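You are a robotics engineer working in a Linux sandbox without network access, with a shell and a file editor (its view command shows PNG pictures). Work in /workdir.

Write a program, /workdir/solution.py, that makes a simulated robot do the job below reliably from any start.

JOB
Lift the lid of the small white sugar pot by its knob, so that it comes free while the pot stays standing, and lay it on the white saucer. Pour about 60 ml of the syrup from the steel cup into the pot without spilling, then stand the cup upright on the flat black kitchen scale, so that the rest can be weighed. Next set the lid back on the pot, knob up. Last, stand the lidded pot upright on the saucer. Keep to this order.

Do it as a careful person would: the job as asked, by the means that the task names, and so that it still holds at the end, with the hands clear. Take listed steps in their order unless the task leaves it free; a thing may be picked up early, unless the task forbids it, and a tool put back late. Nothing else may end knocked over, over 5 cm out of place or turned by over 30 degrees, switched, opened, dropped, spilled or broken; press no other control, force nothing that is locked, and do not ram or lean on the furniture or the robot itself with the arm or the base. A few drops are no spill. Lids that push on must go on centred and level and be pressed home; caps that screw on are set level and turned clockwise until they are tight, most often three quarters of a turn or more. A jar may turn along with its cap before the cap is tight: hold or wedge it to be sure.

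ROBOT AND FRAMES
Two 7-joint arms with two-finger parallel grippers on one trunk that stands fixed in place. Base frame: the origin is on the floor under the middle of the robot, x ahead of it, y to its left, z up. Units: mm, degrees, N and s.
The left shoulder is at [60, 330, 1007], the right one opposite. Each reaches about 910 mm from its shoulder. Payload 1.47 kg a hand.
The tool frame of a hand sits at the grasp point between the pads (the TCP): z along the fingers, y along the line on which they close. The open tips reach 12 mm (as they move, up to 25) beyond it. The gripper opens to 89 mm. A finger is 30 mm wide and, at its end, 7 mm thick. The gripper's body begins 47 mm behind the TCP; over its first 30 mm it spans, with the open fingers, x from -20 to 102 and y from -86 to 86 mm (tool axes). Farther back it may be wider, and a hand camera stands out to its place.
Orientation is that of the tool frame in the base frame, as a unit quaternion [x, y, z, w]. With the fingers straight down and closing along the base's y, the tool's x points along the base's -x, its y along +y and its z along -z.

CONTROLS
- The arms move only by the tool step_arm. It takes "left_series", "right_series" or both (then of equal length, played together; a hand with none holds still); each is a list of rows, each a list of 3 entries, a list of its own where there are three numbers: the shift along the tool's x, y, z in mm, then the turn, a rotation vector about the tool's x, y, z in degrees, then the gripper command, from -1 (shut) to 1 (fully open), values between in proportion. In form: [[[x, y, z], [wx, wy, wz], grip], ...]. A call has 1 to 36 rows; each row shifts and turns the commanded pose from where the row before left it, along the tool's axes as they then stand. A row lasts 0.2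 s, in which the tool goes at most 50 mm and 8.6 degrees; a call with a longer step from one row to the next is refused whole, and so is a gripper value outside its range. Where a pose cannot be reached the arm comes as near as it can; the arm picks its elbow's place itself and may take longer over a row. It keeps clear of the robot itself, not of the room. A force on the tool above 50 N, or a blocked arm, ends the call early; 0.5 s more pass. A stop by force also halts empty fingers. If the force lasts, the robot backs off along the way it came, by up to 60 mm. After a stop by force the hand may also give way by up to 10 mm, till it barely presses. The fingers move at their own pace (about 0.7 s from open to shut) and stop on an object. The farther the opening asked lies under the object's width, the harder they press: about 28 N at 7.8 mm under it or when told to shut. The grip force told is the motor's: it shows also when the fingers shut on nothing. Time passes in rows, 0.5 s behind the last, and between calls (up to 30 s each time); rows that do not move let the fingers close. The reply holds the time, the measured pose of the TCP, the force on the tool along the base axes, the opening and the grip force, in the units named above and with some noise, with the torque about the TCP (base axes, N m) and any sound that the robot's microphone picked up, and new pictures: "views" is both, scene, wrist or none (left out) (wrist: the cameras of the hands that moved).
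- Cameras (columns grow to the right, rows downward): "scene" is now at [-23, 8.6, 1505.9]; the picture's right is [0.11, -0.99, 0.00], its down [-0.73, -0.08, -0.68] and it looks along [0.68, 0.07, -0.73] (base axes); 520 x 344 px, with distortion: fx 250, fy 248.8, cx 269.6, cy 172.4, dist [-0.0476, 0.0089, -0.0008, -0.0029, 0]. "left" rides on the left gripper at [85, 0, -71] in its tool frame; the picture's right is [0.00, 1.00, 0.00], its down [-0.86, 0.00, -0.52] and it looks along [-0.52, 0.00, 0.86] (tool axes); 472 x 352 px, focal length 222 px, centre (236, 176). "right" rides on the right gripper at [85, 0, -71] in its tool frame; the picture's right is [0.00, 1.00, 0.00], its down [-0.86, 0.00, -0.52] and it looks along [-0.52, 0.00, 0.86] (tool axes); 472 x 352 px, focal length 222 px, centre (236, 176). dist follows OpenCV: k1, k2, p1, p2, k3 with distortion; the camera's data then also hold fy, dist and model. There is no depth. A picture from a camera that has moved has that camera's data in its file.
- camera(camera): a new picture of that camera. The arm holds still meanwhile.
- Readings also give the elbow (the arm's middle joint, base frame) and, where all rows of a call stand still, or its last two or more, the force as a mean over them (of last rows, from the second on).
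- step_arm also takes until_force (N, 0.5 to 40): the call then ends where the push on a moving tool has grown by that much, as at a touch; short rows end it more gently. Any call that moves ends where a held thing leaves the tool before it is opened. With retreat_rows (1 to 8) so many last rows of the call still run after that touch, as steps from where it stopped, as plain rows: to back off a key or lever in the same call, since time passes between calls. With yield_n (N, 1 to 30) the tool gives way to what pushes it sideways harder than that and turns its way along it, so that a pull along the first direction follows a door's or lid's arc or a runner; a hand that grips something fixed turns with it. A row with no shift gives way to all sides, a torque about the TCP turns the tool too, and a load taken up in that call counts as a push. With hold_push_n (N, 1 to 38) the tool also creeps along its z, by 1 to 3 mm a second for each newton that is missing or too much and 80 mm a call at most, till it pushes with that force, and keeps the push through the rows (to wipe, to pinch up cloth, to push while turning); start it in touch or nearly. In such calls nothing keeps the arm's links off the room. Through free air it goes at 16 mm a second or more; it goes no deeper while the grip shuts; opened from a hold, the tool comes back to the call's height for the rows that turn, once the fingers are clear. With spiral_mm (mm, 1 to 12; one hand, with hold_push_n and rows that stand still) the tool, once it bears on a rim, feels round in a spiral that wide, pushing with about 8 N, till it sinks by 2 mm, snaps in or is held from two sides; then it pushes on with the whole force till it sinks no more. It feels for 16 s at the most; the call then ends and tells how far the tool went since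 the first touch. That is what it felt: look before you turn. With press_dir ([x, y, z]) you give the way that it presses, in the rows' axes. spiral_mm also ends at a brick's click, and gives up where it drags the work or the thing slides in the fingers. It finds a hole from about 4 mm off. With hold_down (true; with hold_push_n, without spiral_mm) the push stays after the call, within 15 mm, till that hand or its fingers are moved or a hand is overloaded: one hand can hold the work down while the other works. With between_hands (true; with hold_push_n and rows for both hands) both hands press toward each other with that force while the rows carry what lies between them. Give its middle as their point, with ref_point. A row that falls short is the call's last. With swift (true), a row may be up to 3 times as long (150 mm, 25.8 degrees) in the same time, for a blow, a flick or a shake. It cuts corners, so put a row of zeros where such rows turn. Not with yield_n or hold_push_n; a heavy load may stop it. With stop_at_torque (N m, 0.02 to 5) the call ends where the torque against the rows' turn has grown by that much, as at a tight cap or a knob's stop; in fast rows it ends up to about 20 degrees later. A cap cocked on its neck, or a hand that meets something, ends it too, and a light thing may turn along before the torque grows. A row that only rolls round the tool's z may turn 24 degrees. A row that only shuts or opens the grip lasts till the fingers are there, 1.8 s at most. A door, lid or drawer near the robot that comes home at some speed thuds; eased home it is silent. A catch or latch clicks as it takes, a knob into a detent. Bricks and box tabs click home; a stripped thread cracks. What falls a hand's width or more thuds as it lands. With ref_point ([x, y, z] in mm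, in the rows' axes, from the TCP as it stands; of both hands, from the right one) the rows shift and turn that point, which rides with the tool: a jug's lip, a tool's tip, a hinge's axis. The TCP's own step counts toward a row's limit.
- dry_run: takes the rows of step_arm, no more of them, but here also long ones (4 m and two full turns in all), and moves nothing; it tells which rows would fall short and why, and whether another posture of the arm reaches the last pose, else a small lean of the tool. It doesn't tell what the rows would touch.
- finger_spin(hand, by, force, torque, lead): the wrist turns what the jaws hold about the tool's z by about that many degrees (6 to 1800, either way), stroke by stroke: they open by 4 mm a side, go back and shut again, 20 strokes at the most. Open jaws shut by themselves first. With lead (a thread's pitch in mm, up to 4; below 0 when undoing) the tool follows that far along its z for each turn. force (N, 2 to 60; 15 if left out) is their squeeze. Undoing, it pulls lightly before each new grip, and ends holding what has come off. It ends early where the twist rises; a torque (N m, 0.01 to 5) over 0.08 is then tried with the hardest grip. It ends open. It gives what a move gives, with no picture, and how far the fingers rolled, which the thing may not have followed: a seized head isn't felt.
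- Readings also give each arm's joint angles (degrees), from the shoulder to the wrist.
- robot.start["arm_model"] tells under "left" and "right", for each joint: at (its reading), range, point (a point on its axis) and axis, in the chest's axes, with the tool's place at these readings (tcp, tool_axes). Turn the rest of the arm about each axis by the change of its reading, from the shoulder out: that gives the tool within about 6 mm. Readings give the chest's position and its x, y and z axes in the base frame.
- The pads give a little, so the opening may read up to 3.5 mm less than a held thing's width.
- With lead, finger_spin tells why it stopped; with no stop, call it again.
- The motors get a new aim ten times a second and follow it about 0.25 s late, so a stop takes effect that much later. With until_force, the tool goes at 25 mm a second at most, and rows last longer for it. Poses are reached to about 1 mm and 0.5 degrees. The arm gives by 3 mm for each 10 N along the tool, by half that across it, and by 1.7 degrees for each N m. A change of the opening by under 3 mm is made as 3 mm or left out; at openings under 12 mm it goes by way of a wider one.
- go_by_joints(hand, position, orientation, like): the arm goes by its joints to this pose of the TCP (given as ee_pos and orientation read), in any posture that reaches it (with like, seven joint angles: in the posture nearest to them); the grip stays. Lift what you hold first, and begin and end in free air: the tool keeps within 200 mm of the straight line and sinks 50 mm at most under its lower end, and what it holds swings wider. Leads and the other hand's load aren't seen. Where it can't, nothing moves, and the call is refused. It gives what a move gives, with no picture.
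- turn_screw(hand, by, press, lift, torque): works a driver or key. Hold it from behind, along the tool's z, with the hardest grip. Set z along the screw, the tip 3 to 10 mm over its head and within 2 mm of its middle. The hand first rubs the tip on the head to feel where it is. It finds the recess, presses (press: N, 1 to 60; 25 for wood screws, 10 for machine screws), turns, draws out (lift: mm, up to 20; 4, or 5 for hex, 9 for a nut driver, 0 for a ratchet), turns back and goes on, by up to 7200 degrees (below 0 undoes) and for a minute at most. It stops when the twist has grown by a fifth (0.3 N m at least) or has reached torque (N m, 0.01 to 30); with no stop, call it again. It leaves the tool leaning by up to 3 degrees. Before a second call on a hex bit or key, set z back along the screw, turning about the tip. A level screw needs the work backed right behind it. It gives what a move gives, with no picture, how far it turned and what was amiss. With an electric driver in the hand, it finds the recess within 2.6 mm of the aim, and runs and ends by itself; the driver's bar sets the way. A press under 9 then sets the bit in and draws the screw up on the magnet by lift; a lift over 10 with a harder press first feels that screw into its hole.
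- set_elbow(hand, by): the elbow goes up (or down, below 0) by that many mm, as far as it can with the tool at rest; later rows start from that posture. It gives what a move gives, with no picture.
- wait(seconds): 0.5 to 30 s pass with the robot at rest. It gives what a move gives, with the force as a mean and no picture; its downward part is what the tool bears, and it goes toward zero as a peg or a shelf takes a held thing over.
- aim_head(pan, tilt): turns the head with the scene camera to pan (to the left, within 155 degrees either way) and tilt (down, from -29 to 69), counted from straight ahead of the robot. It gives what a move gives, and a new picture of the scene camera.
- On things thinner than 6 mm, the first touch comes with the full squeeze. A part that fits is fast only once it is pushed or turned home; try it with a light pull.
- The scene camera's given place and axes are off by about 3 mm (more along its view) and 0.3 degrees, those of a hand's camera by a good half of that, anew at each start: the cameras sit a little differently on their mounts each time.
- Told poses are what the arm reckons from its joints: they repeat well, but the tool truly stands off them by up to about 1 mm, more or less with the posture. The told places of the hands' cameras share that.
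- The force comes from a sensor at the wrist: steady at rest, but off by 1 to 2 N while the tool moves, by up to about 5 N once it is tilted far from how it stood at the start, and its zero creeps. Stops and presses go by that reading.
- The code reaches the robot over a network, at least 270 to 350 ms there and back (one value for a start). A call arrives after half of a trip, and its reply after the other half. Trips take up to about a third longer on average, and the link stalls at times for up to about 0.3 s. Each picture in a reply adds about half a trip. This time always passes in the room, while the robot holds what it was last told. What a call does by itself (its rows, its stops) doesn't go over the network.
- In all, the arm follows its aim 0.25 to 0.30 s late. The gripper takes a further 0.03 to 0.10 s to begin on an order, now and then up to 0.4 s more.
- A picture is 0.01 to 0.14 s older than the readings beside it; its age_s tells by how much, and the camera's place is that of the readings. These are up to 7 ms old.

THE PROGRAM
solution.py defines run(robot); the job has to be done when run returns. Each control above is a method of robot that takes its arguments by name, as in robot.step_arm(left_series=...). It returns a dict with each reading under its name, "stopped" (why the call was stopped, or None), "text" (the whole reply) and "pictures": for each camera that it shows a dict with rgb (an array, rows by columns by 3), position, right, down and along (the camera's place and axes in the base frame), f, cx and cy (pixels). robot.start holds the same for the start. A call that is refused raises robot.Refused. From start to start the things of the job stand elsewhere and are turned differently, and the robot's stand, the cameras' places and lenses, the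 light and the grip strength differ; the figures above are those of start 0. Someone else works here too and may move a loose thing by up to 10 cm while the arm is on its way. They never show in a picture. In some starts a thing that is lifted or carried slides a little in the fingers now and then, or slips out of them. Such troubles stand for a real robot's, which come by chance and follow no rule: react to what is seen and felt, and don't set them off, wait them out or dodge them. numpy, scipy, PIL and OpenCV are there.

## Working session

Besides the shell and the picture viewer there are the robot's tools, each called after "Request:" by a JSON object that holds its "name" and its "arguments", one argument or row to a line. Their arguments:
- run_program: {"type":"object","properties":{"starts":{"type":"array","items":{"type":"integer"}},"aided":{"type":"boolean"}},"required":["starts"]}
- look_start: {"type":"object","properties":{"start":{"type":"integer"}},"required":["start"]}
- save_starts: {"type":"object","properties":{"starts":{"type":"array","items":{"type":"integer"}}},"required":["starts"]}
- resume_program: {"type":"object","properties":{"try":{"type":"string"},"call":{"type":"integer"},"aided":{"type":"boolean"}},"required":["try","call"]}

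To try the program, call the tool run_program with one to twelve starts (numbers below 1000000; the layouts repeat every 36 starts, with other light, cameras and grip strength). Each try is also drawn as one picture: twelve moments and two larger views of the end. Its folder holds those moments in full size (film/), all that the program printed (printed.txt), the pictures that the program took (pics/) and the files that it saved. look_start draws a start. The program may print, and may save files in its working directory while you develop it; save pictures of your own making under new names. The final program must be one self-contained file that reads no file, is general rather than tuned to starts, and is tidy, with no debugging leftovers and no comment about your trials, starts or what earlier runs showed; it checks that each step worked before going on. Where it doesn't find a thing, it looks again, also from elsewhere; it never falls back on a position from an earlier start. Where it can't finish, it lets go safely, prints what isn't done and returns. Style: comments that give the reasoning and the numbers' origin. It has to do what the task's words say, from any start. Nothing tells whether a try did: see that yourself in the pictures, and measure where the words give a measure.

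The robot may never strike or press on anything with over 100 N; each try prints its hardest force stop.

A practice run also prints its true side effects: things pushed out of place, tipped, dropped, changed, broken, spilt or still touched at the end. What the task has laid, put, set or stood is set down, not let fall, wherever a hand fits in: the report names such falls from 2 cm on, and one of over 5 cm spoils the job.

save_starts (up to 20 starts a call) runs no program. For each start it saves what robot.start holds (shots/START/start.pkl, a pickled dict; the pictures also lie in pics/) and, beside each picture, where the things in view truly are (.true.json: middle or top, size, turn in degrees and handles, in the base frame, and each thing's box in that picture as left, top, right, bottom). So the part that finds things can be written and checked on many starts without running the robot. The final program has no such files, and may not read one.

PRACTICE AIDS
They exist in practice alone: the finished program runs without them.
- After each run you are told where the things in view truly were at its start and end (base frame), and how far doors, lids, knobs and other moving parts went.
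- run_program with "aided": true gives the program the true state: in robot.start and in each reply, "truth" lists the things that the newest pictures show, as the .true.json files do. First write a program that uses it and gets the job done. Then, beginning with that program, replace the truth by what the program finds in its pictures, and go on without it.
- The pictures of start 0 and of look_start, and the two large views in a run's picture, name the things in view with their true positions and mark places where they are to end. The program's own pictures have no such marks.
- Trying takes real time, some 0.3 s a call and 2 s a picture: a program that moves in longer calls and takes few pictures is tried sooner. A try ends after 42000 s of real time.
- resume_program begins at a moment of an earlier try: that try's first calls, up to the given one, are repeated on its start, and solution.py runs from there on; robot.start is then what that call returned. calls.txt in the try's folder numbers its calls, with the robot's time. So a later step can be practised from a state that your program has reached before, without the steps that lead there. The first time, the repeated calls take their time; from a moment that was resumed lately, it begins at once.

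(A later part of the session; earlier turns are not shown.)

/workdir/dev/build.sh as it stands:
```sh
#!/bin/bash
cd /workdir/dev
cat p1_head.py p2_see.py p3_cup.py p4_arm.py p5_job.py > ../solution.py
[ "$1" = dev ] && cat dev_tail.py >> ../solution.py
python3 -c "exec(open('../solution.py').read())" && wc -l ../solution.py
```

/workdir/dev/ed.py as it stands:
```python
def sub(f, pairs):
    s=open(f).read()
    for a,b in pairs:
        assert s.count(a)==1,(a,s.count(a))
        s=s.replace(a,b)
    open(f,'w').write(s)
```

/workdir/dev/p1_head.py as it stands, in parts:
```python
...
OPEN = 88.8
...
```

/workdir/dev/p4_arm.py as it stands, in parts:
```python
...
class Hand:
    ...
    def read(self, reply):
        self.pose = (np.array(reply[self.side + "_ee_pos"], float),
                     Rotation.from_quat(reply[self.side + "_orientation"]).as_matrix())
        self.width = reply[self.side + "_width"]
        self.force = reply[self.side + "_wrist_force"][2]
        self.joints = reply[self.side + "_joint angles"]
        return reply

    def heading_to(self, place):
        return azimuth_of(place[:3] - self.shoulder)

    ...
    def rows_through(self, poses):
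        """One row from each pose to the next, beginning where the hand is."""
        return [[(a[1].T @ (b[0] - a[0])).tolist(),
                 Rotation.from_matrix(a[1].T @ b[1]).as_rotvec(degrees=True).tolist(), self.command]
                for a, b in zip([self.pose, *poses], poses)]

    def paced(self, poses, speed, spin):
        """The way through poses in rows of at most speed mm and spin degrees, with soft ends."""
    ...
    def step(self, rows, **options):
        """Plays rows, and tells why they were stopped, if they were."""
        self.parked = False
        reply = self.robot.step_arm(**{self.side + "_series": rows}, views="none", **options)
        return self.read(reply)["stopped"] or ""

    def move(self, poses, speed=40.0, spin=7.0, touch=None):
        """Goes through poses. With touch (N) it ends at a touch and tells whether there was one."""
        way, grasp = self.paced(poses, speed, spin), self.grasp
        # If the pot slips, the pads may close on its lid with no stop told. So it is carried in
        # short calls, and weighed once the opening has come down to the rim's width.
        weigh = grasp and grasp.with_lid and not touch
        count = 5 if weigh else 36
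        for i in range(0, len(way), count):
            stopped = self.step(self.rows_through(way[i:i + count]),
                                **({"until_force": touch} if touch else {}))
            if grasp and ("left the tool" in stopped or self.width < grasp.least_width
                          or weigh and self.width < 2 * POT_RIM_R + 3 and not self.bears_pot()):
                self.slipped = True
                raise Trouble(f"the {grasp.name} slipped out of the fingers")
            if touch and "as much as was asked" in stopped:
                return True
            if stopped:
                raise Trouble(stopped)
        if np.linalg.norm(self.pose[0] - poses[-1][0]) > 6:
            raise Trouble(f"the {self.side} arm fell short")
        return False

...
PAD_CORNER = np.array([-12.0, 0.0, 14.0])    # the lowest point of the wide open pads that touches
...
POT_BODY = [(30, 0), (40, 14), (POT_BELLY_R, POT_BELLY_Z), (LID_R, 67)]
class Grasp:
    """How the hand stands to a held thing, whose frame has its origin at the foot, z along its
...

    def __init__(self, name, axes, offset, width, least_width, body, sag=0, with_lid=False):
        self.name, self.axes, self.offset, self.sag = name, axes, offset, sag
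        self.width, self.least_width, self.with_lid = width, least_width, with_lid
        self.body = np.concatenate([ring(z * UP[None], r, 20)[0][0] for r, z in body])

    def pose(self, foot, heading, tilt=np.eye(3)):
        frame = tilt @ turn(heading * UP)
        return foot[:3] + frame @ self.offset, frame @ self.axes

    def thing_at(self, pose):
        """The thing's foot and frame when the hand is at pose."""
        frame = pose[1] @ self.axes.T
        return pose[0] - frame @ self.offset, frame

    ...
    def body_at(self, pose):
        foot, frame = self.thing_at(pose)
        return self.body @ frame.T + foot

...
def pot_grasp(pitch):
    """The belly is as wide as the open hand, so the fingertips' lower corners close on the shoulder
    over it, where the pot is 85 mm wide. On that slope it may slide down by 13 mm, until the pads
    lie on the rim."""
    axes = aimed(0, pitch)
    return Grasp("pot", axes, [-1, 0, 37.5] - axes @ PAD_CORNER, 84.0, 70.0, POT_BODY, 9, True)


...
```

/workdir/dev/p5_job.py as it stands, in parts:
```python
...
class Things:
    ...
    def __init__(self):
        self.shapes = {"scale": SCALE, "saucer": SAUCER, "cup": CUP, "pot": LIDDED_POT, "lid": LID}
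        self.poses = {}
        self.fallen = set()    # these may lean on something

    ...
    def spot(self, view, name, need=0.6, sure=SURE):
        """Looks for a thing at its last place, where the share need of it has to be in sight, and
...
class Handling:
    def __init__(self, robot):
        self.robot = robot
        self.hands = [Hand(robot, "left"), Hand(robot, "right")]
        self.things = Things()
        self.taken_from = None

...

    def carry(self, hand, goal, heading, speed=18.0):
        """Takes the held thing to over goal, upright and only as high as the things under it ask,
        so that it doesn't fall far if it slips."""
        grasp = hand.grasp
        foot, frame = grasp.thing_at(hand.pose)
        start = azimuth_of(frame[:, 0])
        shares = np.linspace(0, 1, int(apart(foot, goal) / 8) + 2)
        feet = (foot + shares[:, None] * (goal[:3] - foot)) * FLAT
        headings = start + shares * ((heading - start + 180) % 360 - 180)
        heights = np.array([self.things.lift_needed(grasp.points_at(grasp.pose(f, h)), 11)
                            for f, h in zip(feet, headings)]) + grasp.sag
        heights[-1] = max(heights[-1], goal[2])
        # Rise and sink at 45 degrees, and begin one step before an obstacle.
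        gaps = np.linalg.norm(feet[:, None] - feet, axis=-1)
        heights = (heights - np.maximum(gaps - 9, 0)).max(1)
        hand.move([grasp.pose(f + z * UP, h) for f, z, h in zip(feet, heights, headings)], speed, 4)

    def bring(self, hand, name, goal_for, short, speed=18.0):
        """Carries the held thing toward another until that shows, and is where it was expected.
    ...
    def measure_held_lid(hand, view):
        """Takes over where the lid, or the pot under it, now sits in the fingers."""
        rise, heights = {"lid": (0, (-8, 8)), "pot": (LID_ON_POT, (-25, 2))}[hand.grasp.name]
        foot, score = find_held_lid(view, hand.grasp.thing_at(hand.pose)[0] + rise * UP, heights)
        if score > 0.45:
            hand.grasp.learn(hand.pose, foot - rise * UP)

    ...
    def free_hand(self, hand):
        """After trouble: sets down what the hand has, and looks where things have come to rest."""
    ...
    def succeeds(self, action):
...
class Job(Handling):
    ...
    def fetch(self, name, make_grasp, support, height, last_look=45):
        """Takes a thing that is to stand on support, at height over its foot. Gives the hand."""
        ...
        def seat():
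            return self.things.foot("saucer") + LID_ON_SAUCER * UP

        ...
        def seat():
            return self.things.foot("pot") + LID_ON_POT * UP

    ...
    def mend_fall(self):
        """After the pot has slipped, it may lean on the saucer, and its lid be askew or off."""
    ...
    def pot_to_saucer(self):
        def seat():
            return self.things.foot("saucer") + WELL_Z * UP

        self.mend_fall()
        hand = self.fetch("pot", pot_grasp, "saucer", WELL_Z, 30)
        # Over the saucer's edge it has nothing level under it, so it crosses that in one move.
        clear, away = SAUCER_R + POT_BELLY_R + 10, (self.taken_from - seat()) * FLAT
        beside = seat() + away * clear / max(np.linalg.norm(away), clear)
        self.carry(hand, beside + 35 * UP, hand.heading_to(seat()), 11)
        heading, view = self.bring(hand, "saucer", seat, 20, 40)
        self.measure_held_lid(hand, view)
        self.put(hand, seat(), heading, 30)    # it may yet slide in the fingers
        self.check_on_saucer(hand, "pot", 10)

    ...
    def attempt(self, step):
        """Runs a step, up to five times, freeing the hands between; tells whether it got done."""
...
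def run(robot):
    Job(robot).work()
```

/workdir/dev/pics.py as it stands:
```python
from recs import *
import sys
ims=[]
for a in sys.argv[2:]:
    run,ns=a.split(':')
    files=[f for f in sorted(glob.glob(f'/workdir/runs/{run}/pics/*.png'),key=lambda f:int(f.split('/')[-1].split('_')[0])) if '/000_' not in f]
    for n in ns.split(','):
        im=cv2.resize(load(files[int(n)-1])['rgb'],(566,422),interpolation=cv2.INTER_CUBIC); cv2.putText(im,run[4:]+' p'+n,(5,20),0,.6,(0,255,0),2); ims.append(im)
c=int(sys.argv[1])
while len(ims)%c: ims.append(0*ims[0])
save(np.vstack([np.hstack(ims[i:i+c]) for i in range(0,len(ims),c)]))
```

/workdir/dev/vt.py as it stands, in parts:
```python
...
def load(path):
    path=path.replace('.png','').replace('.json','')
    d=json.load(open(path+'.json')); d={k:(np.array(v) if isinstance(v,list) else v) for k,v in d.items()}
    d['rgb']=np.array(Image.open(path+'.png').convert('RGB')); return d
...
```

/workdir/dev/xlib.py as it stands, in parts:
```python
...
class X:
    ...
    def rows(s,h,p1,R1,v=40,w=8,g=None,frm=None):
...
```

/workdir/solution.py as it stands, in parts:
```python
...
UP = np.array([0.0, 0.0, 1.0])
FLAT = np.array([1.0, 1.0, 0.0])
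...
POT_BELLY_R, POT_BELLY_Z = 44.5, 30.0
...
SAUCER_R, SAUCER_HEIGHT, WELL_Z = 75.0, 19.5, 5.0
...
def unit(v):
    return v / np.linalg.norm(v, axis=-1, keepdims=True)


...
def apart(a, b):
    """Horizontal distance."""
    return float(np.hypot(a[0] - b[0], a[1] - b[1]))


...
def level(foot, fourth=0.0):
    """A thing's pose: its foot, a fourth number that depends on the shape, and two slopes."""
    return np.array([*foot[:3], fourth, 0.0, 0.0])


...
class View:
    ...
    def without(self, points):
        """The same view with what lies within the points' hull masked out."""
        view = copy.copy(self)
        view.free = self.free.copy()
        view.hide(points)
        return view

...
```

Request:
{"name": "resume_program", "arguments": {
  "try": "023_start84",
  "call": 125,
  "aided": true
}}

```text
start 84: the program ran to its end; ended at 268 s after 10 calls; force stops 0; side effects: none; picture: runs/031_start84/film.png
truly, at the start (base frame, mm): sugar bowl lid middle [680.0, 34.0, 976.0], turned 0.0 degrees; saucer middle [790.0, 221.0, 910.0], turned -61.0 degrees; steel grounds cup middle [846.0, -97.0, 943.0], turned -1.0 degrees; sugar bowl middle [680.0, 34.0, 932.0], turned 0.0 degrees; kitchen scale pan top [612.0, -336.0, 918.0], turned 90.0 degrees
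truly, at the end (base frame, mm): sugar bowl lid middle [749.0, 161.0, 976.0], turned 34.0 degrees; saucer middle [810.0, 257.0, 910.0], turned -72.0 degrees; steel grounds cup middle [612.0, -337.0, 961.0], turned -18.0 degrees; sugar bowl middle [748.0, 160.0, 932.0], turned 34.0 degrees; kitchen scale pan top [612.0, -336.0, 918.0], turned 90.0 degrees; paper cup middle [950.0, 234.0, 956.0], turned 0.0 degrees; paper cup middle [980.0, 364.0, 956.0], turned 40.0 degrees; kitchen scale middle [630.0, -336.0, 909.0], turned 90.0 degrees; top near back drawers near drawer middle [692.0, -98.0, 778.0], slid to 0.0 (shut 0.0, open 475.0)
truly, parts that move: kitchen scale tare button slides from 0 (shut) to 2 (open) mm: -0 at the start, -0 to -0 on the way, -0 at the end; top near back drawers near drawer slides from 0 (shut) to 475 (open) mm: 0 at the start, 0 to 0 on the way, 0 at the end; second near back drawers near drawer slides from 0 (shut) to 475 (open) mm: 0 at the start, 0 to 0 on the way, 0 at the end
slip at 113 z 932 w 18.8 F 1.0
held None [('sugar bowl', 74, 932.0, 'tilt', 0), ('sugar bowl lid', 73, 976.0, 'tilt', 0), ('saucer', 41, 910.0, 'tilt', 0)]
```

```bash
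cd /workdir/dev; python3 slipexp.py 11 0 98 50
```

```text
(no output)
```

Request:
{"name": "resume_program", "arguments": {
  "try": "023_start84",
  "call": 125,
  "aided": true
}}

```text
start 84: the program ran to its end; ended at 268 s after 10 calls; force stops 0; side effects: none; picture: runs/032_start84/film.png
truly, at the start (base frame, mm): sugar bowl lid middle [680.0, 34.0, 976.0], turned 0.0 degrees; saucer middle [790.0, 221.0, 910.0], turned -61.0 degrees; steel grounds cup middle [846.0, -97.0, 943.0], turned -1.0 degrees; sugar bowl middle [680.0, 34.0, 932.0], turned 0.0 degrees; kitchen scale pan top [612.0, -336.0, 918.0], turned 90.0 degrees
truly, at the end (base frame, mm): sugar bowl lid middle [728.0, 159.0, 983.0], turned 71.0 degrees; saucer middle [798.0, 237.0, 910.0], turned -57.0 degrees; steel grounds cup middle [612.0, -337.0, 961.0], turned -18.0 degrees; sugar bowl middle [728.0, 131.0, 932.0], turned 36.0 degrees; kitchen scale pan top [612.0, -336.0, 918.0], turned 90.0 degrees; paper cup middle [950.0, 234.0, 956.0], turned 0.0 degrees; paper cup middle [980.0, 364.0, 956.0], turned 40.0 degrees; kitchen scale middle [630.0, -336.0, 909.0], turned 90.0 degrees; top near back drawers near drawer middle [692.0, -98.0, 778.0], slid to 0.0 (shut 0.0, open 475.0)
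truly, parts that move: top near back drawers near drawer slides from 0 (shut) to 475 (open) mm: 0 at the start, 0 to 0 on the way, 0 at the end; kitchen scale tare button slides from 0 (shut) to 2 (open) mm: -0 at the start, -0 to -0 on the way, -0 at the end; second near back drawers near drawer slides from 0 (shut) to 475 (open) mm: 0 at the start, 0 to 0 on the way, 0 at the end
slip at 103 z 932 w 54.8 F 3.6
held None [('sugar bowl', 109, 932.0, 'tilt', 0), ('sugar bowl lid', 88, 983.0, 'tilt', 0), ('saucer', 18, 910.0, 'tilt', 0)]
```

```bash
cd /workdir/dev; python3 slipexp.py 11 0 84 50
```

```text
(no output)
```

Request:
{"name": "resume_program", "arguments": {
  "try": "023_start84",
  "call": 125,
  "aided": true
}}

```text
start 84: the program ran to its end; ended at 269 s after 10 calls; force stops 0; side effects: saucer was pushed out of place; picture: runs/033_start84/film.png
truly, at the start (base frame, mm): sugar bowl lid middle [680.0, 34.0, 976.0], turned 0.0 degrees; saucer middle [790.0, 221.0, 910.0], turned -61.0 degrees; steel grounds cup middle [846.0, -97.0, 943.0], turned -1.0 degrees; sugar bowl middle [680.0, 34.0, 932.0], turned 0.0 degrees; kitchen scale pan top [612.0, -336.0, 918.0], turned 90.0 degrees
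truly, at the end (base frame, mm): sugar bowl lid middle [760.0, 159.0, 980.0], turned 22.0 degrees; saucer middle [790.0, 215.0, 922.0], turned -60.0 degrees; steel grounds cup middle [612.0, -337.0, 961.0], turned -18.0 degrees; sugar bowl middle [759.0, 168.0, 937.0], turned 21.0 degrees; kitchen scale pan top [612.0, -336.0, 918.0], turned 90.0 degrees; paper cup middle [950.0, 234.0, 956.0], turned 0.0 degrees; paper cup middle [980.0, 364.0, 956.0], turned 40.0 degrees; kitchen scale middle [630.0, -336.0, 909.0], turned 90.0 degrees; top near back drawers near drawer middle [692.0, -98.0, 778.0], slid to 0.0 (shut 0.0, open 475.0)
truly, parts that move: top near back drawers near drawer slides from 0 (shut) to 475 (open) mm: 0 at the start, 0 to 0 on the way, 0 at the end; kitchen scale tare button slides from 0 (shut) to 2 (open) mm: -0 at the start, -0 to -0 on the way, -0 at the end; second near back drawers near drawer slides from 0 (shut) to 475 (open) mm: 0 at the start, 0 to 0 on the way, 0 at the end
slip at 83 z 932 w 58.0 F 10.2
held None [('sugar bowl', 61, 937.0, 'tilt', 11), ('sugar bowl lid', 69, 980.0, 'tilt', 11), ('saucer', 6, 922.0, 'tilt', 25)]
```

```bash
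cd /workdir/dev; python3 - <<'E'
from ed import sub
sub('p4_arm.py',[
("""    def move(self, poses, speed=40.0, spin=7.0, touch=None):
""","""    def move(self, poses, speed=40.0, spin=7.0, touch=None, halts=True):
"""),
("""        count = 5 if weigh else 36
""","""        count = 5 if weigh and halts else 36
"""),
("""    def __init__(self, name, axes, offset, width, least_width, body, sag=0, with_lid=False):
""","""    def __init__(self, name, axes, offset, width, least_width, body, sag=0, with_lid=False):
"""),
("""    return Grasp("pot", axes, [-1, 0, 37.5] - axes @ PAD_CORNER, 84.0, 70.0, POT_BODY, 9, True)
""","""    offset = [-1, 0, 37.5] - axes @ PAD_CORNER
    return Grasp("pot", axes, offset, 84.0, 70.0, POT_BODY, with_lid=True)
"""),
])
sub('p5_job.py',[
("""    def carry(self, hand, goal, heading, speed=18.0):
""","""    def carry(self, hand, goal, heading, speed=18.0, halts=True):
"""),
("""        hand.move([grasp.pose(f + z * UP, h) for f, z, h in zip(feet, heights, headings)], speed, 4)
""","""        poses = [grasp.pose(f + z * UP, h) for f, z, h in zip(feet, heights, headings)]
        hand.move(poses, speed, 4, halts=halts)
"""),
("""        self.mend_fall()
        hand = self.fetch("pot", pot_grasp, "saucer", WELL_Z, 30)
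        # Over the saucer's edge it has nothing level under it, so it crosses that in one move.
        clear, away = SAUCER_R + POT_BELLY_R + 10, (self.taken_from - seat()) * FLAT
        beside = seat() + away * clear / max(np.linalg.norm(away), clear)
        self.carry(hand, beside + 35 * UP, hand.heading_to(seat()), 11)
        heading, view = self.bring(hand, "saucer", seat, 20, 40)
""","""        def come_within(distance, halts):
            away = (hand.grasp.thing_at(hand.pose)[0] - seat()) * FLAT
            goal = seat() + away * distance / max(np.linalg.norm(away), distance)
            self.carry(hand, goal, hand.heading_to(seat()), 11, halts)

        self.mend_fall()
        hand = self.fetch("pot", pot_grasp, "saucer", WELL_Z, 30)
        come_within(SAUCER_R + POT_BELLY_R + 15, halts=True)
        view = hand.view()
        self.measure_held_lid(hand, view)
        self.things.spot(view.without(hand.grasp.body_at(hand.pose)), "saucer", 0.3)
        # Over the saucer's edge it has nothing level under it, so it doesn't halt there.
        come_within(SAUCER_R - 20, halts=False)
        heading, view = self.bring(hand, "saucer", seat, 20, 11)
"""),
])
E
cat > slipexp.py <<'E'
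# emulates a slip (fingers opened for one row) while crossing the saucer's edge, then recovers; usage: slipexp.py d
import sys,pickle,subprocess
d=float(sys.argv[1])
st=pickle.load(open('/workdir/shots/0/start.pkl','rb'))
subprocess.run(['./build.sh','dev'],capture_output=True)
open('/workdir/solution.py','a').write(f'''
_hi = Hand.__init__
def _hinit(s, robot, side):
    robot.start.setdefault("arm_model", {st['arm_model']!r}); _hi(s, robot, side)
    s.mount_error = np.array([-1.2, -0.5, 1.3]); s.mount_views = [0] * 4
Hand.__init__ = _hinit
def _work(j):
    h = j.hands[0]; h.command = -1.0; h.tare = -0.5; j.hands[1].parked = True
    S = np.array([790, 221, 900.]); j.things.poses = {{"saucer": level(S), "scale": level([630, -336, 900]), "cup": level([612, -337, 918])}}
    g = h.grasp = pot_grasp(25); j.taken_from = np.array([680, 34, 900.])
    away = unit((g.thing_at(h.pose)[0] - S) * FLAT); hd = h.heading_to(S)
    j.carry(h, S + 134.5 * away, hd, 11)
    got = []; mv = h.move; h.move = lambda p, *a, **k: got.extend(p)
    j.carry(h, S + 55 * away + 5 * UP, hd, 11); h.move = mv
    way = h.paced(got, 11, 4); rows = h.rows_through(way)
    k = min(range(len(way)), key=lambda i: abs(apart(g.thing_at(way[i])[0], S) - {d}))
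    rows[min(k + 1, len(rows) - 1)][2] = 1.0
    h.step(rows + [[[0,0,0],[0,0,0],-1]] * 2)
    print("slip at", round(apart(g.thing_at(way[k])[0], S)), "z", round(g.thing_at(way[k])[0][2]), "w", h.width, "F", h.force)
    h.slipped = True
    j.succeeds(lambda: j.free_hand(h)); j.succeeds(h.park)
    print(j.attempt(j.pot_to_saucer))
    for h in j.hands: j.succeeds(h.park)
Job.work = _work
''')
E
python3 slipexp.py 84
```

```text
(no output)
```

Request:
{"name": "resume_program", "arguments": {
  "try": "023_start84",
  "call": 125,
  "aided": true
}}

```text
start 84: the program ran to its end; ended at 605 s after 189 calls; force stops 0; side effects: none; picture: runs/034_start84/film.png
truly, at the start (base frame, mm): sugar bowl lid middle [680.0, 34.0, 976.0], turned 0.0 degrees; saucer middle [790.0, 221.0, 910.0], turned -61.0 degrees; steel grounds cup middle [846.0, -97.0, 943.0], turned -1.0 degrees; sugar bowl middle [680.0, 34.0, 932.0], turned 0.0 degrees; kitchen scale pan top [612.0, -336.0, 918.0], turned 90.0 degrees
truly, at the end (base frame, mm): sugar bowl lid middle [732.0, 37.0, 918.0], turned 15.0 degrees; saucer middle [786.0, 244.0, 910.0], turned -43.0 degrees; steel grounds cup middle [612.0, -337.0, 961.0], turned -18.0 degrees; sugar bowl middle [768.0, 130.0, 932.0], turned 23.0 degrees; kitchen scale pan top [612.0, -336.0, 918.0], turned 90.0 degrees; kitchen scale middle [630.0, -336.0, 909.0], turned 90.0 degrees
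truly, parts that move: top near back drawers near drawer slides from 0 (shut) to 475 (open) mm: 0 at the start, 0 to 0 on the way, 0 at the end; kitchen scale tare button slides from 0 (shut) to 2 (open) mm: -0 at the start, -0 to -0 on the way, -0 at the end; second near back drawers near drawer slides from 0 (shut) to 475 (open) mm: 0 at the start, 0 to 0 on the way, 0 at the end
slip at 87 z 932 w 56.0 F 5.3
286s c21 p5 MOVED lid [762.0, 163.0, 987.0] [768.0, 160.0, 987.0] tilt 7
291s c25 p6 MOVED lid [768.0, 160.0, 987.0] [763.0, 162.0, 986.0] tilt 4
297s c29 p8 MOVED lid [763.0, 162.0, 986.0] [767.0, 157.0, 987.0] tilt 7
302s c33 p9 MOVED lid [767.0, 157.0, 987.0] [763.0, 160.0, 986.0] tilt 4
309s c37 p11 MOVED lid [763.0, 160.0, 986.0] [770.0, 153.0, 987.0] tilt 8
314s c41 p12 MOVED lid [770.0, 153.0, 987.0] [764.0, 158.0, 986.0] tilt 4
320s c45 p14 MOVED pot [749.0, 146.0, 934.0] [750.0, 143.0, 936.0] tilt 8
320s c45 p14 MOVED lid [764.0, 158.0, 986.0] [769.0, 151.0, 987.0] tilt 8
323s c46 p14 TROUBLE couldn't take the pot
332s c51 p15 MOVED pot [750.0, 143.0, 936.0] [749.0, 146.0, 934.0] tilt 4
332s c51 p15 MOVED lid [769.0, 151.0, 987.0] [765.0, 156.0, 986.0] tilt 4
365s c65 p18 MOVED lid [765.0, 156.0, 986.0] [732.0, 36.0, 918.0] tilt 0
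401s c88 p25 TROUBLE the pot slipped out of the fingers
411s c93 p25 TROUBLE the left arm fell short
420s c97 p26 MOVED pot [749.0, 146.0, 934.0] [759.0, 125.0, 938.0] tilt 12
420s c97 p26 MOVED saucer [790.0, 213.0, 922.0] [784.0, 218.0, 917.0] tilt 14
440s c110 p30 TROUBLE the pot leans, and the lid would tip it
508s c139 p37 TROUBLE the pot slipped out of the fingers
520s c146 p38 MOVED pot [759.0, 125.0, 938.0] [763.0, 135.0, 934.0] tilt 3
556s c168 p44 MOVED pot [763.0, 135.0, 934.0] [776.0, 169.0, 937.0] tilt 8
556s c168 p44 MOVED saucer [784.0, 217.0, 922.0] [785.0, 224.0, 922.0] tilt 25
602s c188 p50 TROUBLE couldn't take the pot
False
```

```bash
cd /workdir/dev; python3 slipexp.py 96
```

```text
(no output)
```

Request:
{"name": "resume_program", "arguments": {
  "try": "023_start84",
  "call": 125,
  "aided": true
}}

```text
start 84: the program ran to its end; ended at 617 s after 144 calls; force stops 0; side effects: saucer was pushed out of place; picture: runs/035_start84/film.png
truly, at the start (base frame, mm): sugar bowl lid middle [680.0, 34.0, 976.0], turned 0.0 degrees; saucer middle [790.0, 221.0, 910.0], turned -61.0 degrees; steel grounds cup middle [846.0, -97.0, 943.0], turned -1.0 degrees; sugar bowl middle [680.0, 34.0, 932.0], turned 0.0 degrees; kitchen scale pan top [612.0, -336.0, 918.0], turned 90.0 degrees
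truly, at the end (base frame, mm): sugar bowl lid middle [842.0, 27.0, 920.0], turned 75.0 degrees; saucer middle [790.0, 216.0, 922.0], turned -60.0 degrees; steel grounds cup middle [612.0, -337.0, 961.0], turned -18.0 degrees; sugar bowl middle [742.0, 141.0, 934.0], turned -17.0 degrees; kitchen scale pan top [612.0, -336.0, 918.0], turned 90.0 degrees; kitchen scale middle [630.0, -336.0, 909.0], turned 90.0 degrees
truly, parts that move: top near back drawers near drawer slides from 0 (shut) to 475 (open) mm: 0 at the start, 0 to 0 on the way, 0 at the end; kitchen scale tare button slides from 0 (shut) to 2 (open) mm: -0 at the start, -0 to -0 on the way, -0 at the end; second near back drawers near drawer slides from 0 (shut) to 475 (open) mm: 0 at the start, 0 to 0 on the way, 0 at the end
slip at 96 z 932 w 6.4 F -1.7
313s c27 p11 TROUBLE not found: pot
373s c50 p22 TROUBLE not found: pot
432s c73 p33 TROUBLE not found: pot
489s c96 p44 TROUBLE not found: pot
546s c119 p55 TROUBLE not found: pot
608s c142 p66 TROUBLE not found: pot
False
```

```bash
cd /workdir/dev; python3 slipexp.py 107
```

```text
(no output)
```

Request:
{"name": "resume_program", "arguments": {
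  "try": "023_start84",
  "call": 125,
  "aided": true
}}

```text
start 84: the program ran to its end; ended at 334 s after 40 calls; force stops 0; side effects: none; picture: runs/036_start84/film.png
truly, at the start (base frame, mm): sugar bowl lid middle [680.0, 34.0, 976.0], turned 0.0 degrees; saucer middle [790.0, 221.0, 910.0], turned -61.0 degrees; steel grounds cup middle [846.0, -97.0, 943.0], turned -1.0 degrees; sugar bowl middle [680.0, 34.0, 932.0], turned 0.0 degrees; kitchen scale pan top [612.0, -336.0, 918.0], turned 90.0 degrees
truly, at the end (base frame, mm): sugar bowl lid middle [811.0, 251.0, 982.0], turned 59.0 degrees; saucer middle [811.0, 251.0, 910.0], turned -74.0 degrees; steel grounds cup middle [612.0, -337.0, 961.0], turned -18.0 degrees; sugar bowl middle [812.0, 252.0, 939.0], turned 56.0 degrees; kitchen scale pan top [612.0, -336.0, 918.0], turned 90.0 degrees; kitchen scale middle [630.0, -336.0, 909.0], turned 90.0 degrees
truly, parts that move: top near back drawers near drawer slides from 0 (shut) to 475 (open) mm: 0 at the start, 0 to 0 on the way, 0 at the end; kitchen scale tare button slides from 0 (shut) to 2 (open) mm: -0 at the start, -0 to -0 on the way, -0 at the end; second near back drawers near drawer slides from 0 (shut) to 475 (open) mm: 0 at the start, 0 to 0 on the way, 0 at the end
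slip at 105 z 932 w 0.0 F -0.3
True
```

```bash
cd /workdir/dev; cut -c1-165 ../runs/034_start84/dev.log | grep -v MOVED | head -42; awk -F'[c ]' '$2>=4 && $2<=27' ../runs/034_start84/q.log | sed 's/q \[[^]]*\]//'; python3 pics.py 3 034_start84:1,4,5 035_start84:1,2,3
```

```text
slip at 87 z 932 w 56.0 F 5.3
259s c4 p0 grip w 56.0 z 993.1
261s c5 p0 rise (np.float64(-63.02601601609649), 1.5) True z 993.6 w 56.0
268s c10 p1 spot pot off 8.2 [761.1 165.4 910.1   0. ][ 0.9 -2.6] sc 0.80 seen 9.00 T[749, 147, 897]t4 err 22.0
276s c14 p2 spot saucer off 10.1 [795.3 212.4 900.    0. ] sc 0.58 seen 1.00 T[790, 213, 870]t25 err 5.4
279s c17 p3 spot pot off 0.3 [760.7 166.2 911.2   0. ][ 1.4 -3.2] sc 0.91 seen 9.00 T[749, 147, 897]t4 err 22.5
282s c19 p4 spot pot off 0.6 [760.5 167.8 910.6   0. ][ 2.  -4.3] sc 0.73 seen 9.00 T[749, 147, 897]t4 err 23.8
286s c21 p5 spot pot off 6.3 [762.  167.9 911.2   0. ][ 5.7 -6.6] sc 0.76 seen 9.00 T[751, 146, 897]t7 err 24.6
291s c25 p6 spot pot off 5.5 [761.9 165.3 910.9   0. ][ 1.1 -3.4] sc 0.86 seen 9.00 T[749, 147, 897]t4 err 22.4
294s c27 p7 spot pot off 0.7 [761.7 167.3 910.    0. ][ 1.4 -4.6] sc 0.84 seen 9.00 T[749, 147, 897]t4 err 23.9
297s c29 p8 spot pot off 5.7 [762.  166.1 911.7   0. ][ 4.9 -6.9] sc 0.80 seen 9.00 T[751, 145, 897]t7 err 23.8
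302s c33 p9 spot pot off 4.6 [763.2 164.2 910.4   0. ][-0. -4.] sc 0.82 seen 9.00 T[749, 146, 897]t4 err 23.1
305s c35 p10 spot pot off 0.8 [762.4 165.7 909.8   0. ][ 1.1 -4.9] sc 0.75 seen 9.00 T[749, 146, 897]t4 err 23.8
309s c37 p11 spot pot off 8.3 [763.1 162.8 911.6   0. ][ 5.4 -7.7] sc 0.81 seen 9.00 T[751, 144, 897]t8 err 22.4
314s c41 p12 spot saucer(other) off None [795.3 212.4 900.    0. ] sc 0.50 seen 1.00 T[790, 213, 870]t25 err 5.4
314s c41 p12 spot pot off 6.1 [763.2 162.2 910.2   0. ][ 1.1 -4. ] sc 0.85 seen 9.00 T[749, 146, 898]t4 err 21.6
317s c43 p13 spot pot off 0.7 [763.1 163.  910.    0. ][ 1.7 -4.3] sc 0.82 seen 9.00 T[749, 146, 898]t4 err 22.1
320s c45 p14 spot pot off 7.4 [767.1 161.  912.5   0. ][ 1.7 -8. ] sc 0.87 seen 9.00 T[750, 143, 896]t8 err 24.9
323s c46 p14 TROUBLE couldn't take the pot
Trouble: couldn't take the pot
332s c51 p15 spot pot off 5.3 [765.4 158.8 909.7   0. ][-0.3 -3.2] sc 0.90 seen 9.00 T[749, 146, 898]t4 err 20.8
335s c53 p16 spot pot off 1.1 [764.4 160.  910.3   0. ][ 1.1 -3.4] sc 0.86 seen 9.00 T[749, 146, 898]t4 err 20.8
339s c55 p17 spot pot off 0.2 [764.6 160.7 909.8   0. ][ 1.1 -4. ] sc 0.90 seen 9.00 T[749, 146, 898]t4 err 21.4
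342s c57 p17 grip w 19.6 z 1016.3
344s c58 p17 take left lid w 19.6 gf 24.7 pitch 28 spare 70 q [8.2, 30.6, 9.5, 76.2, -12.3, 46.5, 7.1] mount [-1.2 -0.5  1.3]
357s c60 p17 lower lid over 0.0 dxy [ 1.7 -1.4] F [0.7, 0.0, -0.6] w 19.6
365s c65 p18 spot pot off 19.3 [754.7 152.6 917.1  -2. ][-4.6 -6. ] sc 0.74 seen 1.00 T[749, 146, 898]t4 err 8.7
368s c69 p19 spot saucer(other) off None [795.3 212.4 900.    0. ] sc 0.49 seen 1.00 T[790, 213, 870]t25 err 5.4
368s c69 p19 spot pot off 9.1 [750.6 147.9 917.   -2. ][-5.4 -8.7] sc 0.68 seen 1.00 T[749, 146, 898]t4 err 2.5
371s c71 p20 spot pot off None [750.6 147.9 917.   -2. ][-5.4 -8.7] sc 0.48 seen 1.00 T[749, 146, 898]t4 err 2.5
376s c75 p21 spot saucer(other) off None [795.3 212.4 900.    0. ] sc 0.50 seen 1.00 T[790, 213, 870]t25 err 5.4
376s c75 p21 spot pot off 3.7 [754.2 151.6 916.7  -2. ][-10.3 -15.6] sc 0.73 seen 1.00 T[749, 146, 898]t4 err 7.7
379s c77 p22 spot pot off None [754.2 151.6 916.7  -2. ][-10.3 -15.6] sc 0.54 seen 1.00 T[749, 146, 898]t4 err 7.7
386s c81 p23 spot saucer(other) off None [795.3 212.4 900.    0. ] sc 0.49 seen 1.00 T[790, 213, 870]t25 err 5.4
386s c81 p23 spot pot off 1.2 [754.4 153.1 916.6  -2. ][-11.8 -17.2] sc 0.76 seen 1.00 T[749, 146, 898]t4 err 8.9
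389s c83 p24 spot pot off None [754.4 153.1 916.6  -2. ][-11.8 -17.2] sc 0.53 seen 1.00 T[749, 146, 898]t4 err 8.9
394s c85 p25 spot pot off None [754.4 153.1 916.6  -2. ][-11.8 -17.2] sc 0.49 seen 0.80 T[749, 146, 898]t4 err 8.9
397s c86 p25 grip w 77.6 z 981.2
398s c87 p25 take left pot w 77.6 gf 24.4 pitch 45 spare 49 q [31.6, 41.6, -5.6, 65.2, -43.6, 68.4, 87.2] mount [-1.2 -0.5  1.3]
401s c88 p25 STOP stopped in row 10 (left hand): the held thing left the tool; the commanded pose is now the measured one
401s c88 p25 TROUBLE the pot slipped out of the fingers
Trouble: the pot slipped out of the fingers
c4 l [766, 170, 993]  w 56.0 F [-1.2, -2.1, 5.3]
c5 l [766, 171, 994]  w 56.0 F [-0.3, -0.9, 0.9]
c6 l [766, 173, 993]  w 88.8 F [0.3, 0.2, -0.4]
c7 l [755, 174, 1015]  w 88.8 F [0.0, 0.0, -0.6]
c8 l [715, 181, 1101]  w 88.4 F [0.3, -0.1, -0.7]
c9 l [713, 181, 1110]  w 88.4 F [0.4, -0.1, -0.7]
c11 l [424, 501, 1251]  w 88.8 F [-0.3, 0.4, 0.3]
c13 l [740, 228, 1048]  w 88.8 F [0.4, 0.3, -0.8]
c16 l [718, 170, 1075]  w 88.8 F [0.0, -0.4, -0.8]
c18 l [754, 163, 994]  w 88.8 F [0.3, 0.3, -0.4]
c20 l [766, 162, 973]  w 88.8 F [-0.4, 0.6, 0.8]
c22 l [723, 166, 1074]  w 88.8 F [0.6, 0.2, -0.2]
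c24 l [722, 162, 1076]  w 88.8 F [0.0, 0.1, -0.7]
c26 l [752, 164, 992]  w 88.8 F [0.4, 0.1, -0.6]
```

View /tmp/a.png

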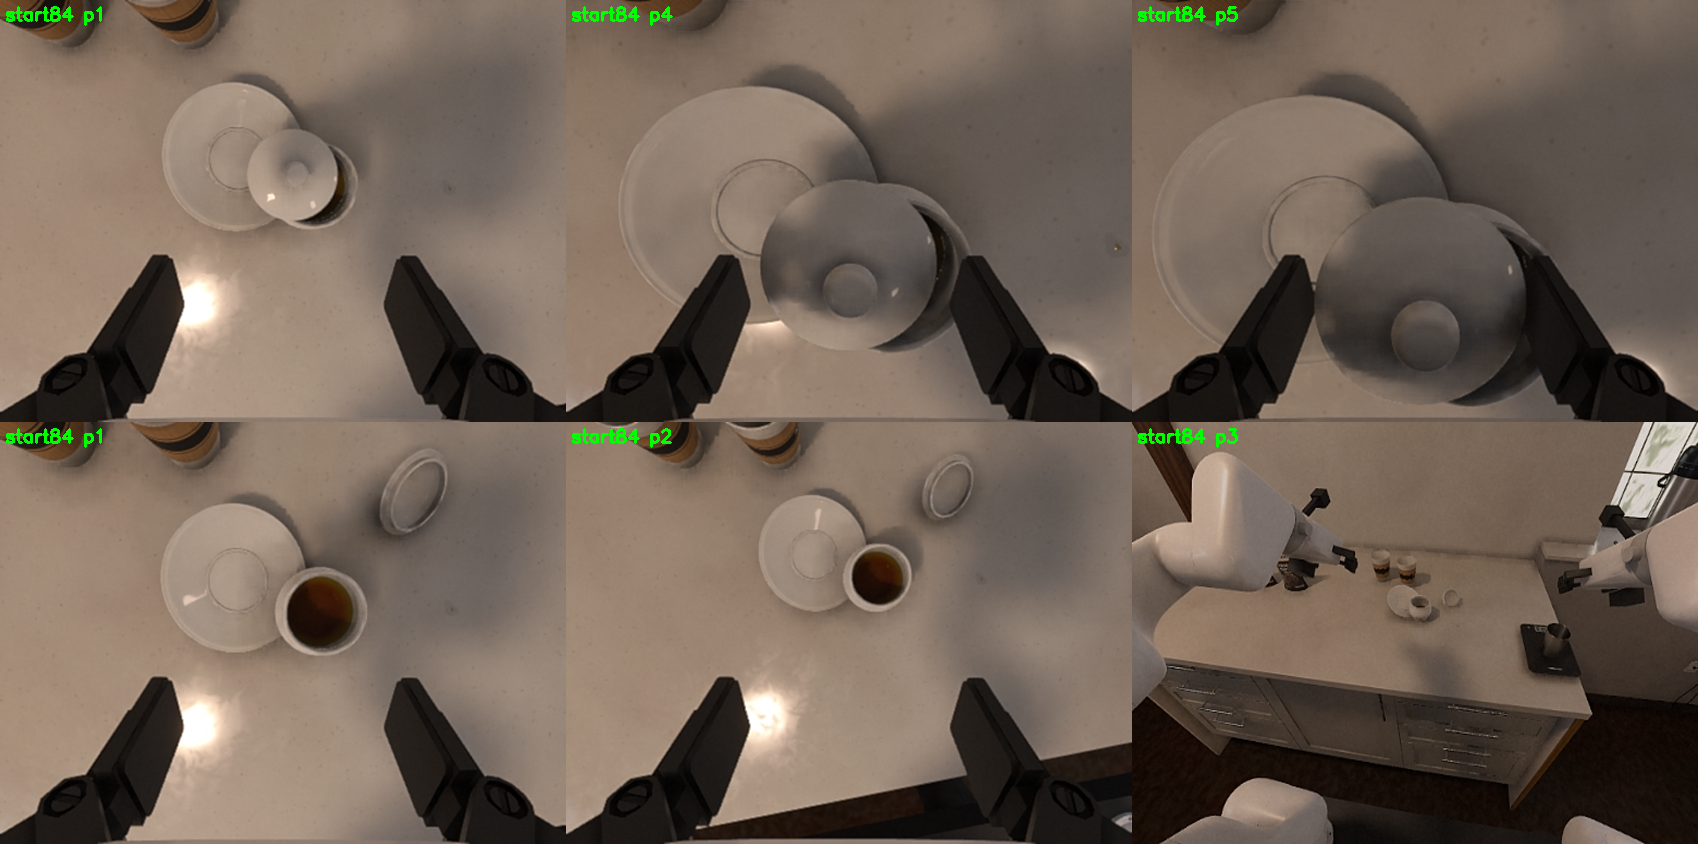

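```bash
cd /workdir/dev; grep -h "STOP" ../runs/01[2-6]_*/dev.log ../runs/02*/dev.log | cut -c1-100; cat > slip2.py <<'E'
import sys,pickle
opening,speed,touch=map(float,sys.argv[1:4])
st=pickle.load(open('/workdir/shots/0/start.pkl','rb'))
src=''.join(open(f).read() for f in ('p1_head.py','p2_see.py','p3_cup.py','p4_arm.py','p5_job.py'))
open('/workdir/solution.py','w').write(src+f'''
def run(robot):
    robot.start.setdefault("arm_model", {st['arm_model']!r})
    j = Job(robot); h = j.hands[0]; h.command = 2 * {opening} / OPEN - 1
    S = np.array([790, 221, 900.]); j.things.poses = {{"saucer": level(S)}}
    g = h.grasp = pot_grasp(25)
    away = unit((g.thing_at(h.pose)[0] - S) * FLAT); hd = h.heading_to(S)
    got = []; mv = h.move; h.move = lambda p, *a, **k: got.extend(p)
    j.carry(h, S + 55 * away + 5 * UP, hd, 11); h.move = mv
    print(robot.start["t"], g.thing_at(h.pose)[0] - S, h.width, robot.start["left_gripper_force"])
    rows = h.rows_through(h.paced(got, {speed}, 4))[:36]
    r = h.read(robot.step_arm(left_series=rows, views="none", **({{"until_force": {touch}}} if {touch} else {{}})))
    print(len(rows), r["t"], r["stopped"], "hand at", round(apart(g.thing_at(h.pose)[0], S)), "z", round(g.thing_at(h.pose)[0][2]), "w", h.width, "F", r["left_wrist_force"], r["left_gripper_force"])
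    T = {{t["name"]: t for t in robot.camera(camera="left")["truth"]}}
    print([(n, round(apart(T[n]["centre"], S)), T[n]["centre"][2], "tilt", T[n]["tilt"]) for n in ("sugar bowl", "sugar bowl lid", "saucer") if n in T])
''')
E
python3 slip2.py 80 11 0
```

```text
178s c89 p30 STOP stopped in row 9 (left hand): the held thing left the tool; the commanded pose is 
247s c129 p41 STOP stopped in row 5 (left hand): the held thing left the tool; the commanded pose is
271s c138 p41 STOP stopped in row 8 (left hand): the arm was blocked; the commanded pose is now the 
275s c140 p41 STOP stopped in row 8 (left hand): the arm was blocked; the commanded pose is now the 
288s c146 p41 STOP stopped in row 8 (left hand): the arm was blocked; the commanded pose is now the 
292s c148 p41 STOP stopped in row 8 (left hand): the arm was blocked; the commanded pose is now the 
296s c150 p41 STOP stopped in row 8 (left hand): the arm was blocked; the commanded pose is now the 
352s c177 p54 STOP stopped in row 9 (left hand): the held thing left the tool; the commanded pose is
214s c113 p35 STOP stopped in row 5 (left hand): the held thing left the tool; the commanded pose is
234s c112 p36 STOP stopped in row 5 (left hand): the held thing left the tool; the commanded pose is
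```

Request:
{"name": "resume_program", "arguments": {
  "try": "027_start228",
  "call": 120,
  "aided": true
}}

```text
start 228: the program ran to its end; ended at 235 s after 2 calls; force stops 0; side effects: sugar bowl is still touched; picture: runs/037_start228/film.png
truly, at the start (base frame, mm): sugar bowl lid middle [680.0, 34.0, 976.0], turned 0.0 degrees; saucer middle [790.0, 221.0, 910.0], turned -61.0 degrees; steel grounds cup middle [846.0, -97.0, 943.0], turned -1.0 degrees; sugar bowl middle [680.0, 34.0, 932.0], turned 0.0 degrees; kitchen scale pan top [612.0, -336.0, 918.0], turned 90.0 degrees
truly, at the end (base frame, mm): sugar bowl lid middle [734.0, 150.0, 978.0], turned 43.0 degrees; saucer middle [808.0, 233.0, 910.0], turned -85.0 degrees; steel grounds cup middle [611.0, -337.0, 961.0], turned -24.0 degrees; sugar bowl middle [735.0, 146.0, 934.0], turned 36.0 degrees; kitchen scale pan top [612.0, -336.0, 918.0], turned 90.0 degrees; paper cup middle [950.0, 234.0, 956.0], turned 0.0 degrees; top near back drawers near drawer middle [692.0, -98.0, 778.0], slid to 0.0 (shut 0.0, open 475.0); kitchen scale middle [630.0, -336.0, 909.0], turned 90.0 degrees; second near back drawers near drawer middle [692.0, -98.0, 635.0], slid to 0.0 (shut 0.0, open 475.0); kitchen scale tare button middle [716.0, -281.0, 919.0], slid to -0.0 (shut 0.0, open 2.0)
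truly, parts that move: top near back drawers near drawer slides from 0 (shut) to 475 (open) mm: 0 at the start, 0 to 0 on the way, 0 at the end; second near back drawers near drawer slides from 0 (shut) to 475 (open) mm: 0 at the start, 0 to 0 on the way, 0 at the end; kitchen scale tare button slides from 0 (shut) to 2 (open) mm: -0 at the start, -0 to -0 on the way, -0 at the end
231.1 [ -71.4569077  -122.72177382   35.94314457] 85.3 27.8
13 234.1 stopped in row 10 (left hand): the held thing left the tool; the commanded pose is now the measured one hand at 83 z 932 w 79.2 F [-0.4, -1.4, -0.6] 1.2
[('sugar bowl', 93, 934.0, 'tilt', 4), ('sugar bowl lid', 90, 978.0, 'tilt', 4), ('saucer', 22, 910.0, 'tilt', 0)]
```

```bash
cd /workdir/dev && ls && wc -l p*.py && cat build.sh && diff <(cat p1_head.py p2_see.py p3_cup.py p4_arm.py p5_job.py) solution_v27.py | head -200
```

```text
build.sh
data.py
dev_tail.py
disp.py
disp2.py
e1.py
e2.py
e3.py
e4.py
e5.py
ed.py
mk.sh
mkresume.py
mont.py
p1_head.py
p2_see.py
p3_cup.py
p4_arm.py
p4_v15.py
p5_job.py
p5_old.py
p5_v15.py
pics.py
recs.py
see.py
slip2.py
slipexp.py
solution_v27.py
t1.py
t10.py
t11.py
t12.py
t13.py
t14.py
t15.py
t16.py
t17.py
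t18.py
t19.py
t2.py
t20.py
t21.py
t22.py
t23.py
t24.py
t25.py
t26.py
t3.py
t4.py
t5.py
t6.py
t7.py
t8.py
t9.py
vt.py
xlib.py
   113 p1_head.py
   335 p2_see.py
    68 p3_cup.py
   270 p4_arm.py
   250 p4_v15.py
   731 p5_job.py
   478 p5_old.py
   671 p5_v15.py
    11 pics.py
  2927 total
#!/bin/bash
cd /workdir/dev
cat p1_head.py p2_see.py p3_cup.py p4_arm.py p5_job.py > ../solution.py
[ "$1" = dev ] && cat dev_tail.py >> ../solution.py
python3 -c "exec(open('../solution.py').read())" && wc -l ../solution.py
610c610
<     def move(self, poses, speed=40.0, spin=7.0, touch=None, halts=True):
---
>     def move(self, poses, speed=40.0, spin=7.0, touch=None):
616c616
<         count = 5 if weigh and halts else 36
---
>         count = 5 if weigh else 36
779,780c779
<     offset = [-1, 0, 37.5] - axes @ PAD_CORNER
<     return Grasp("pot", axes, offset, 84.0, 70.0, POT_BODY, with_lid=True)
---
>     return Grasp("pot", axes, [-1, 0, 37.5] - axes @ PAD_CORNER, 84.0, 70.0, POT_BODY, 9, True)
1072c1071
<     def carry(self, hand, goal, heading, speed=18.0, halts=True):
---
>     def carry(self, hand, goal, heading, speed=18.0):
1087,1088c1086
<         poses = [grasp.pose(f + z * UP, h) for f, z, h in zip(feet, heights, headings)]
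<         hand.move(poses, speed, 4, halts=halts)
---
>         hand.move([grasp.pose(f + z * UP, h) for f, z, h in zip(feet, heights, headings)], speed, 4)
1308,1312d1305
<         def come_within(distance, halts):
<             away = (hand.grasp.thing_at(hand.pose)[0] - seat()) * FLAT
<             goal = seat() + away * distance / max(np.linalg.norm(away), distance)
<             self.carry(hand, goal, hand.heading_to(seat()), 11, halts)
< 
1315,1321c1308,1312
<         come_within(SAUCER_R + POT_BELLY_R + 15, halts=True)
<         view = hand.view()
<         self.measure_held_lid(hand, view)
<         self.things.spot(view.without(hand.grasp.body_at(hand.pose)), "saucer", 0.3)
<         # Over the saucer's edge it has nothing level under it, so it doesn't halt there.
<         come_within(SAUCER_R - 20, halts=False)
<         heading, view = self.bring(hand, "saucer", seat, 20, 11)
---
>         # Over the saucer's edge it has nothing level under it, so it crosses that in one move.
>         clear, away = SAUCER_R + POT_BELLY_R + 10, (self.taken_from - seat()) * FLAT
>         beside = seat() + away * clear / max(np.linalg.norm(away), clear)
>         self.carry(hand, beside + 35 * UP, hand.heading_to(seat()), 11)
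>         heading, view = self.bring(hand, "saucer", seat, 20, 40)
```

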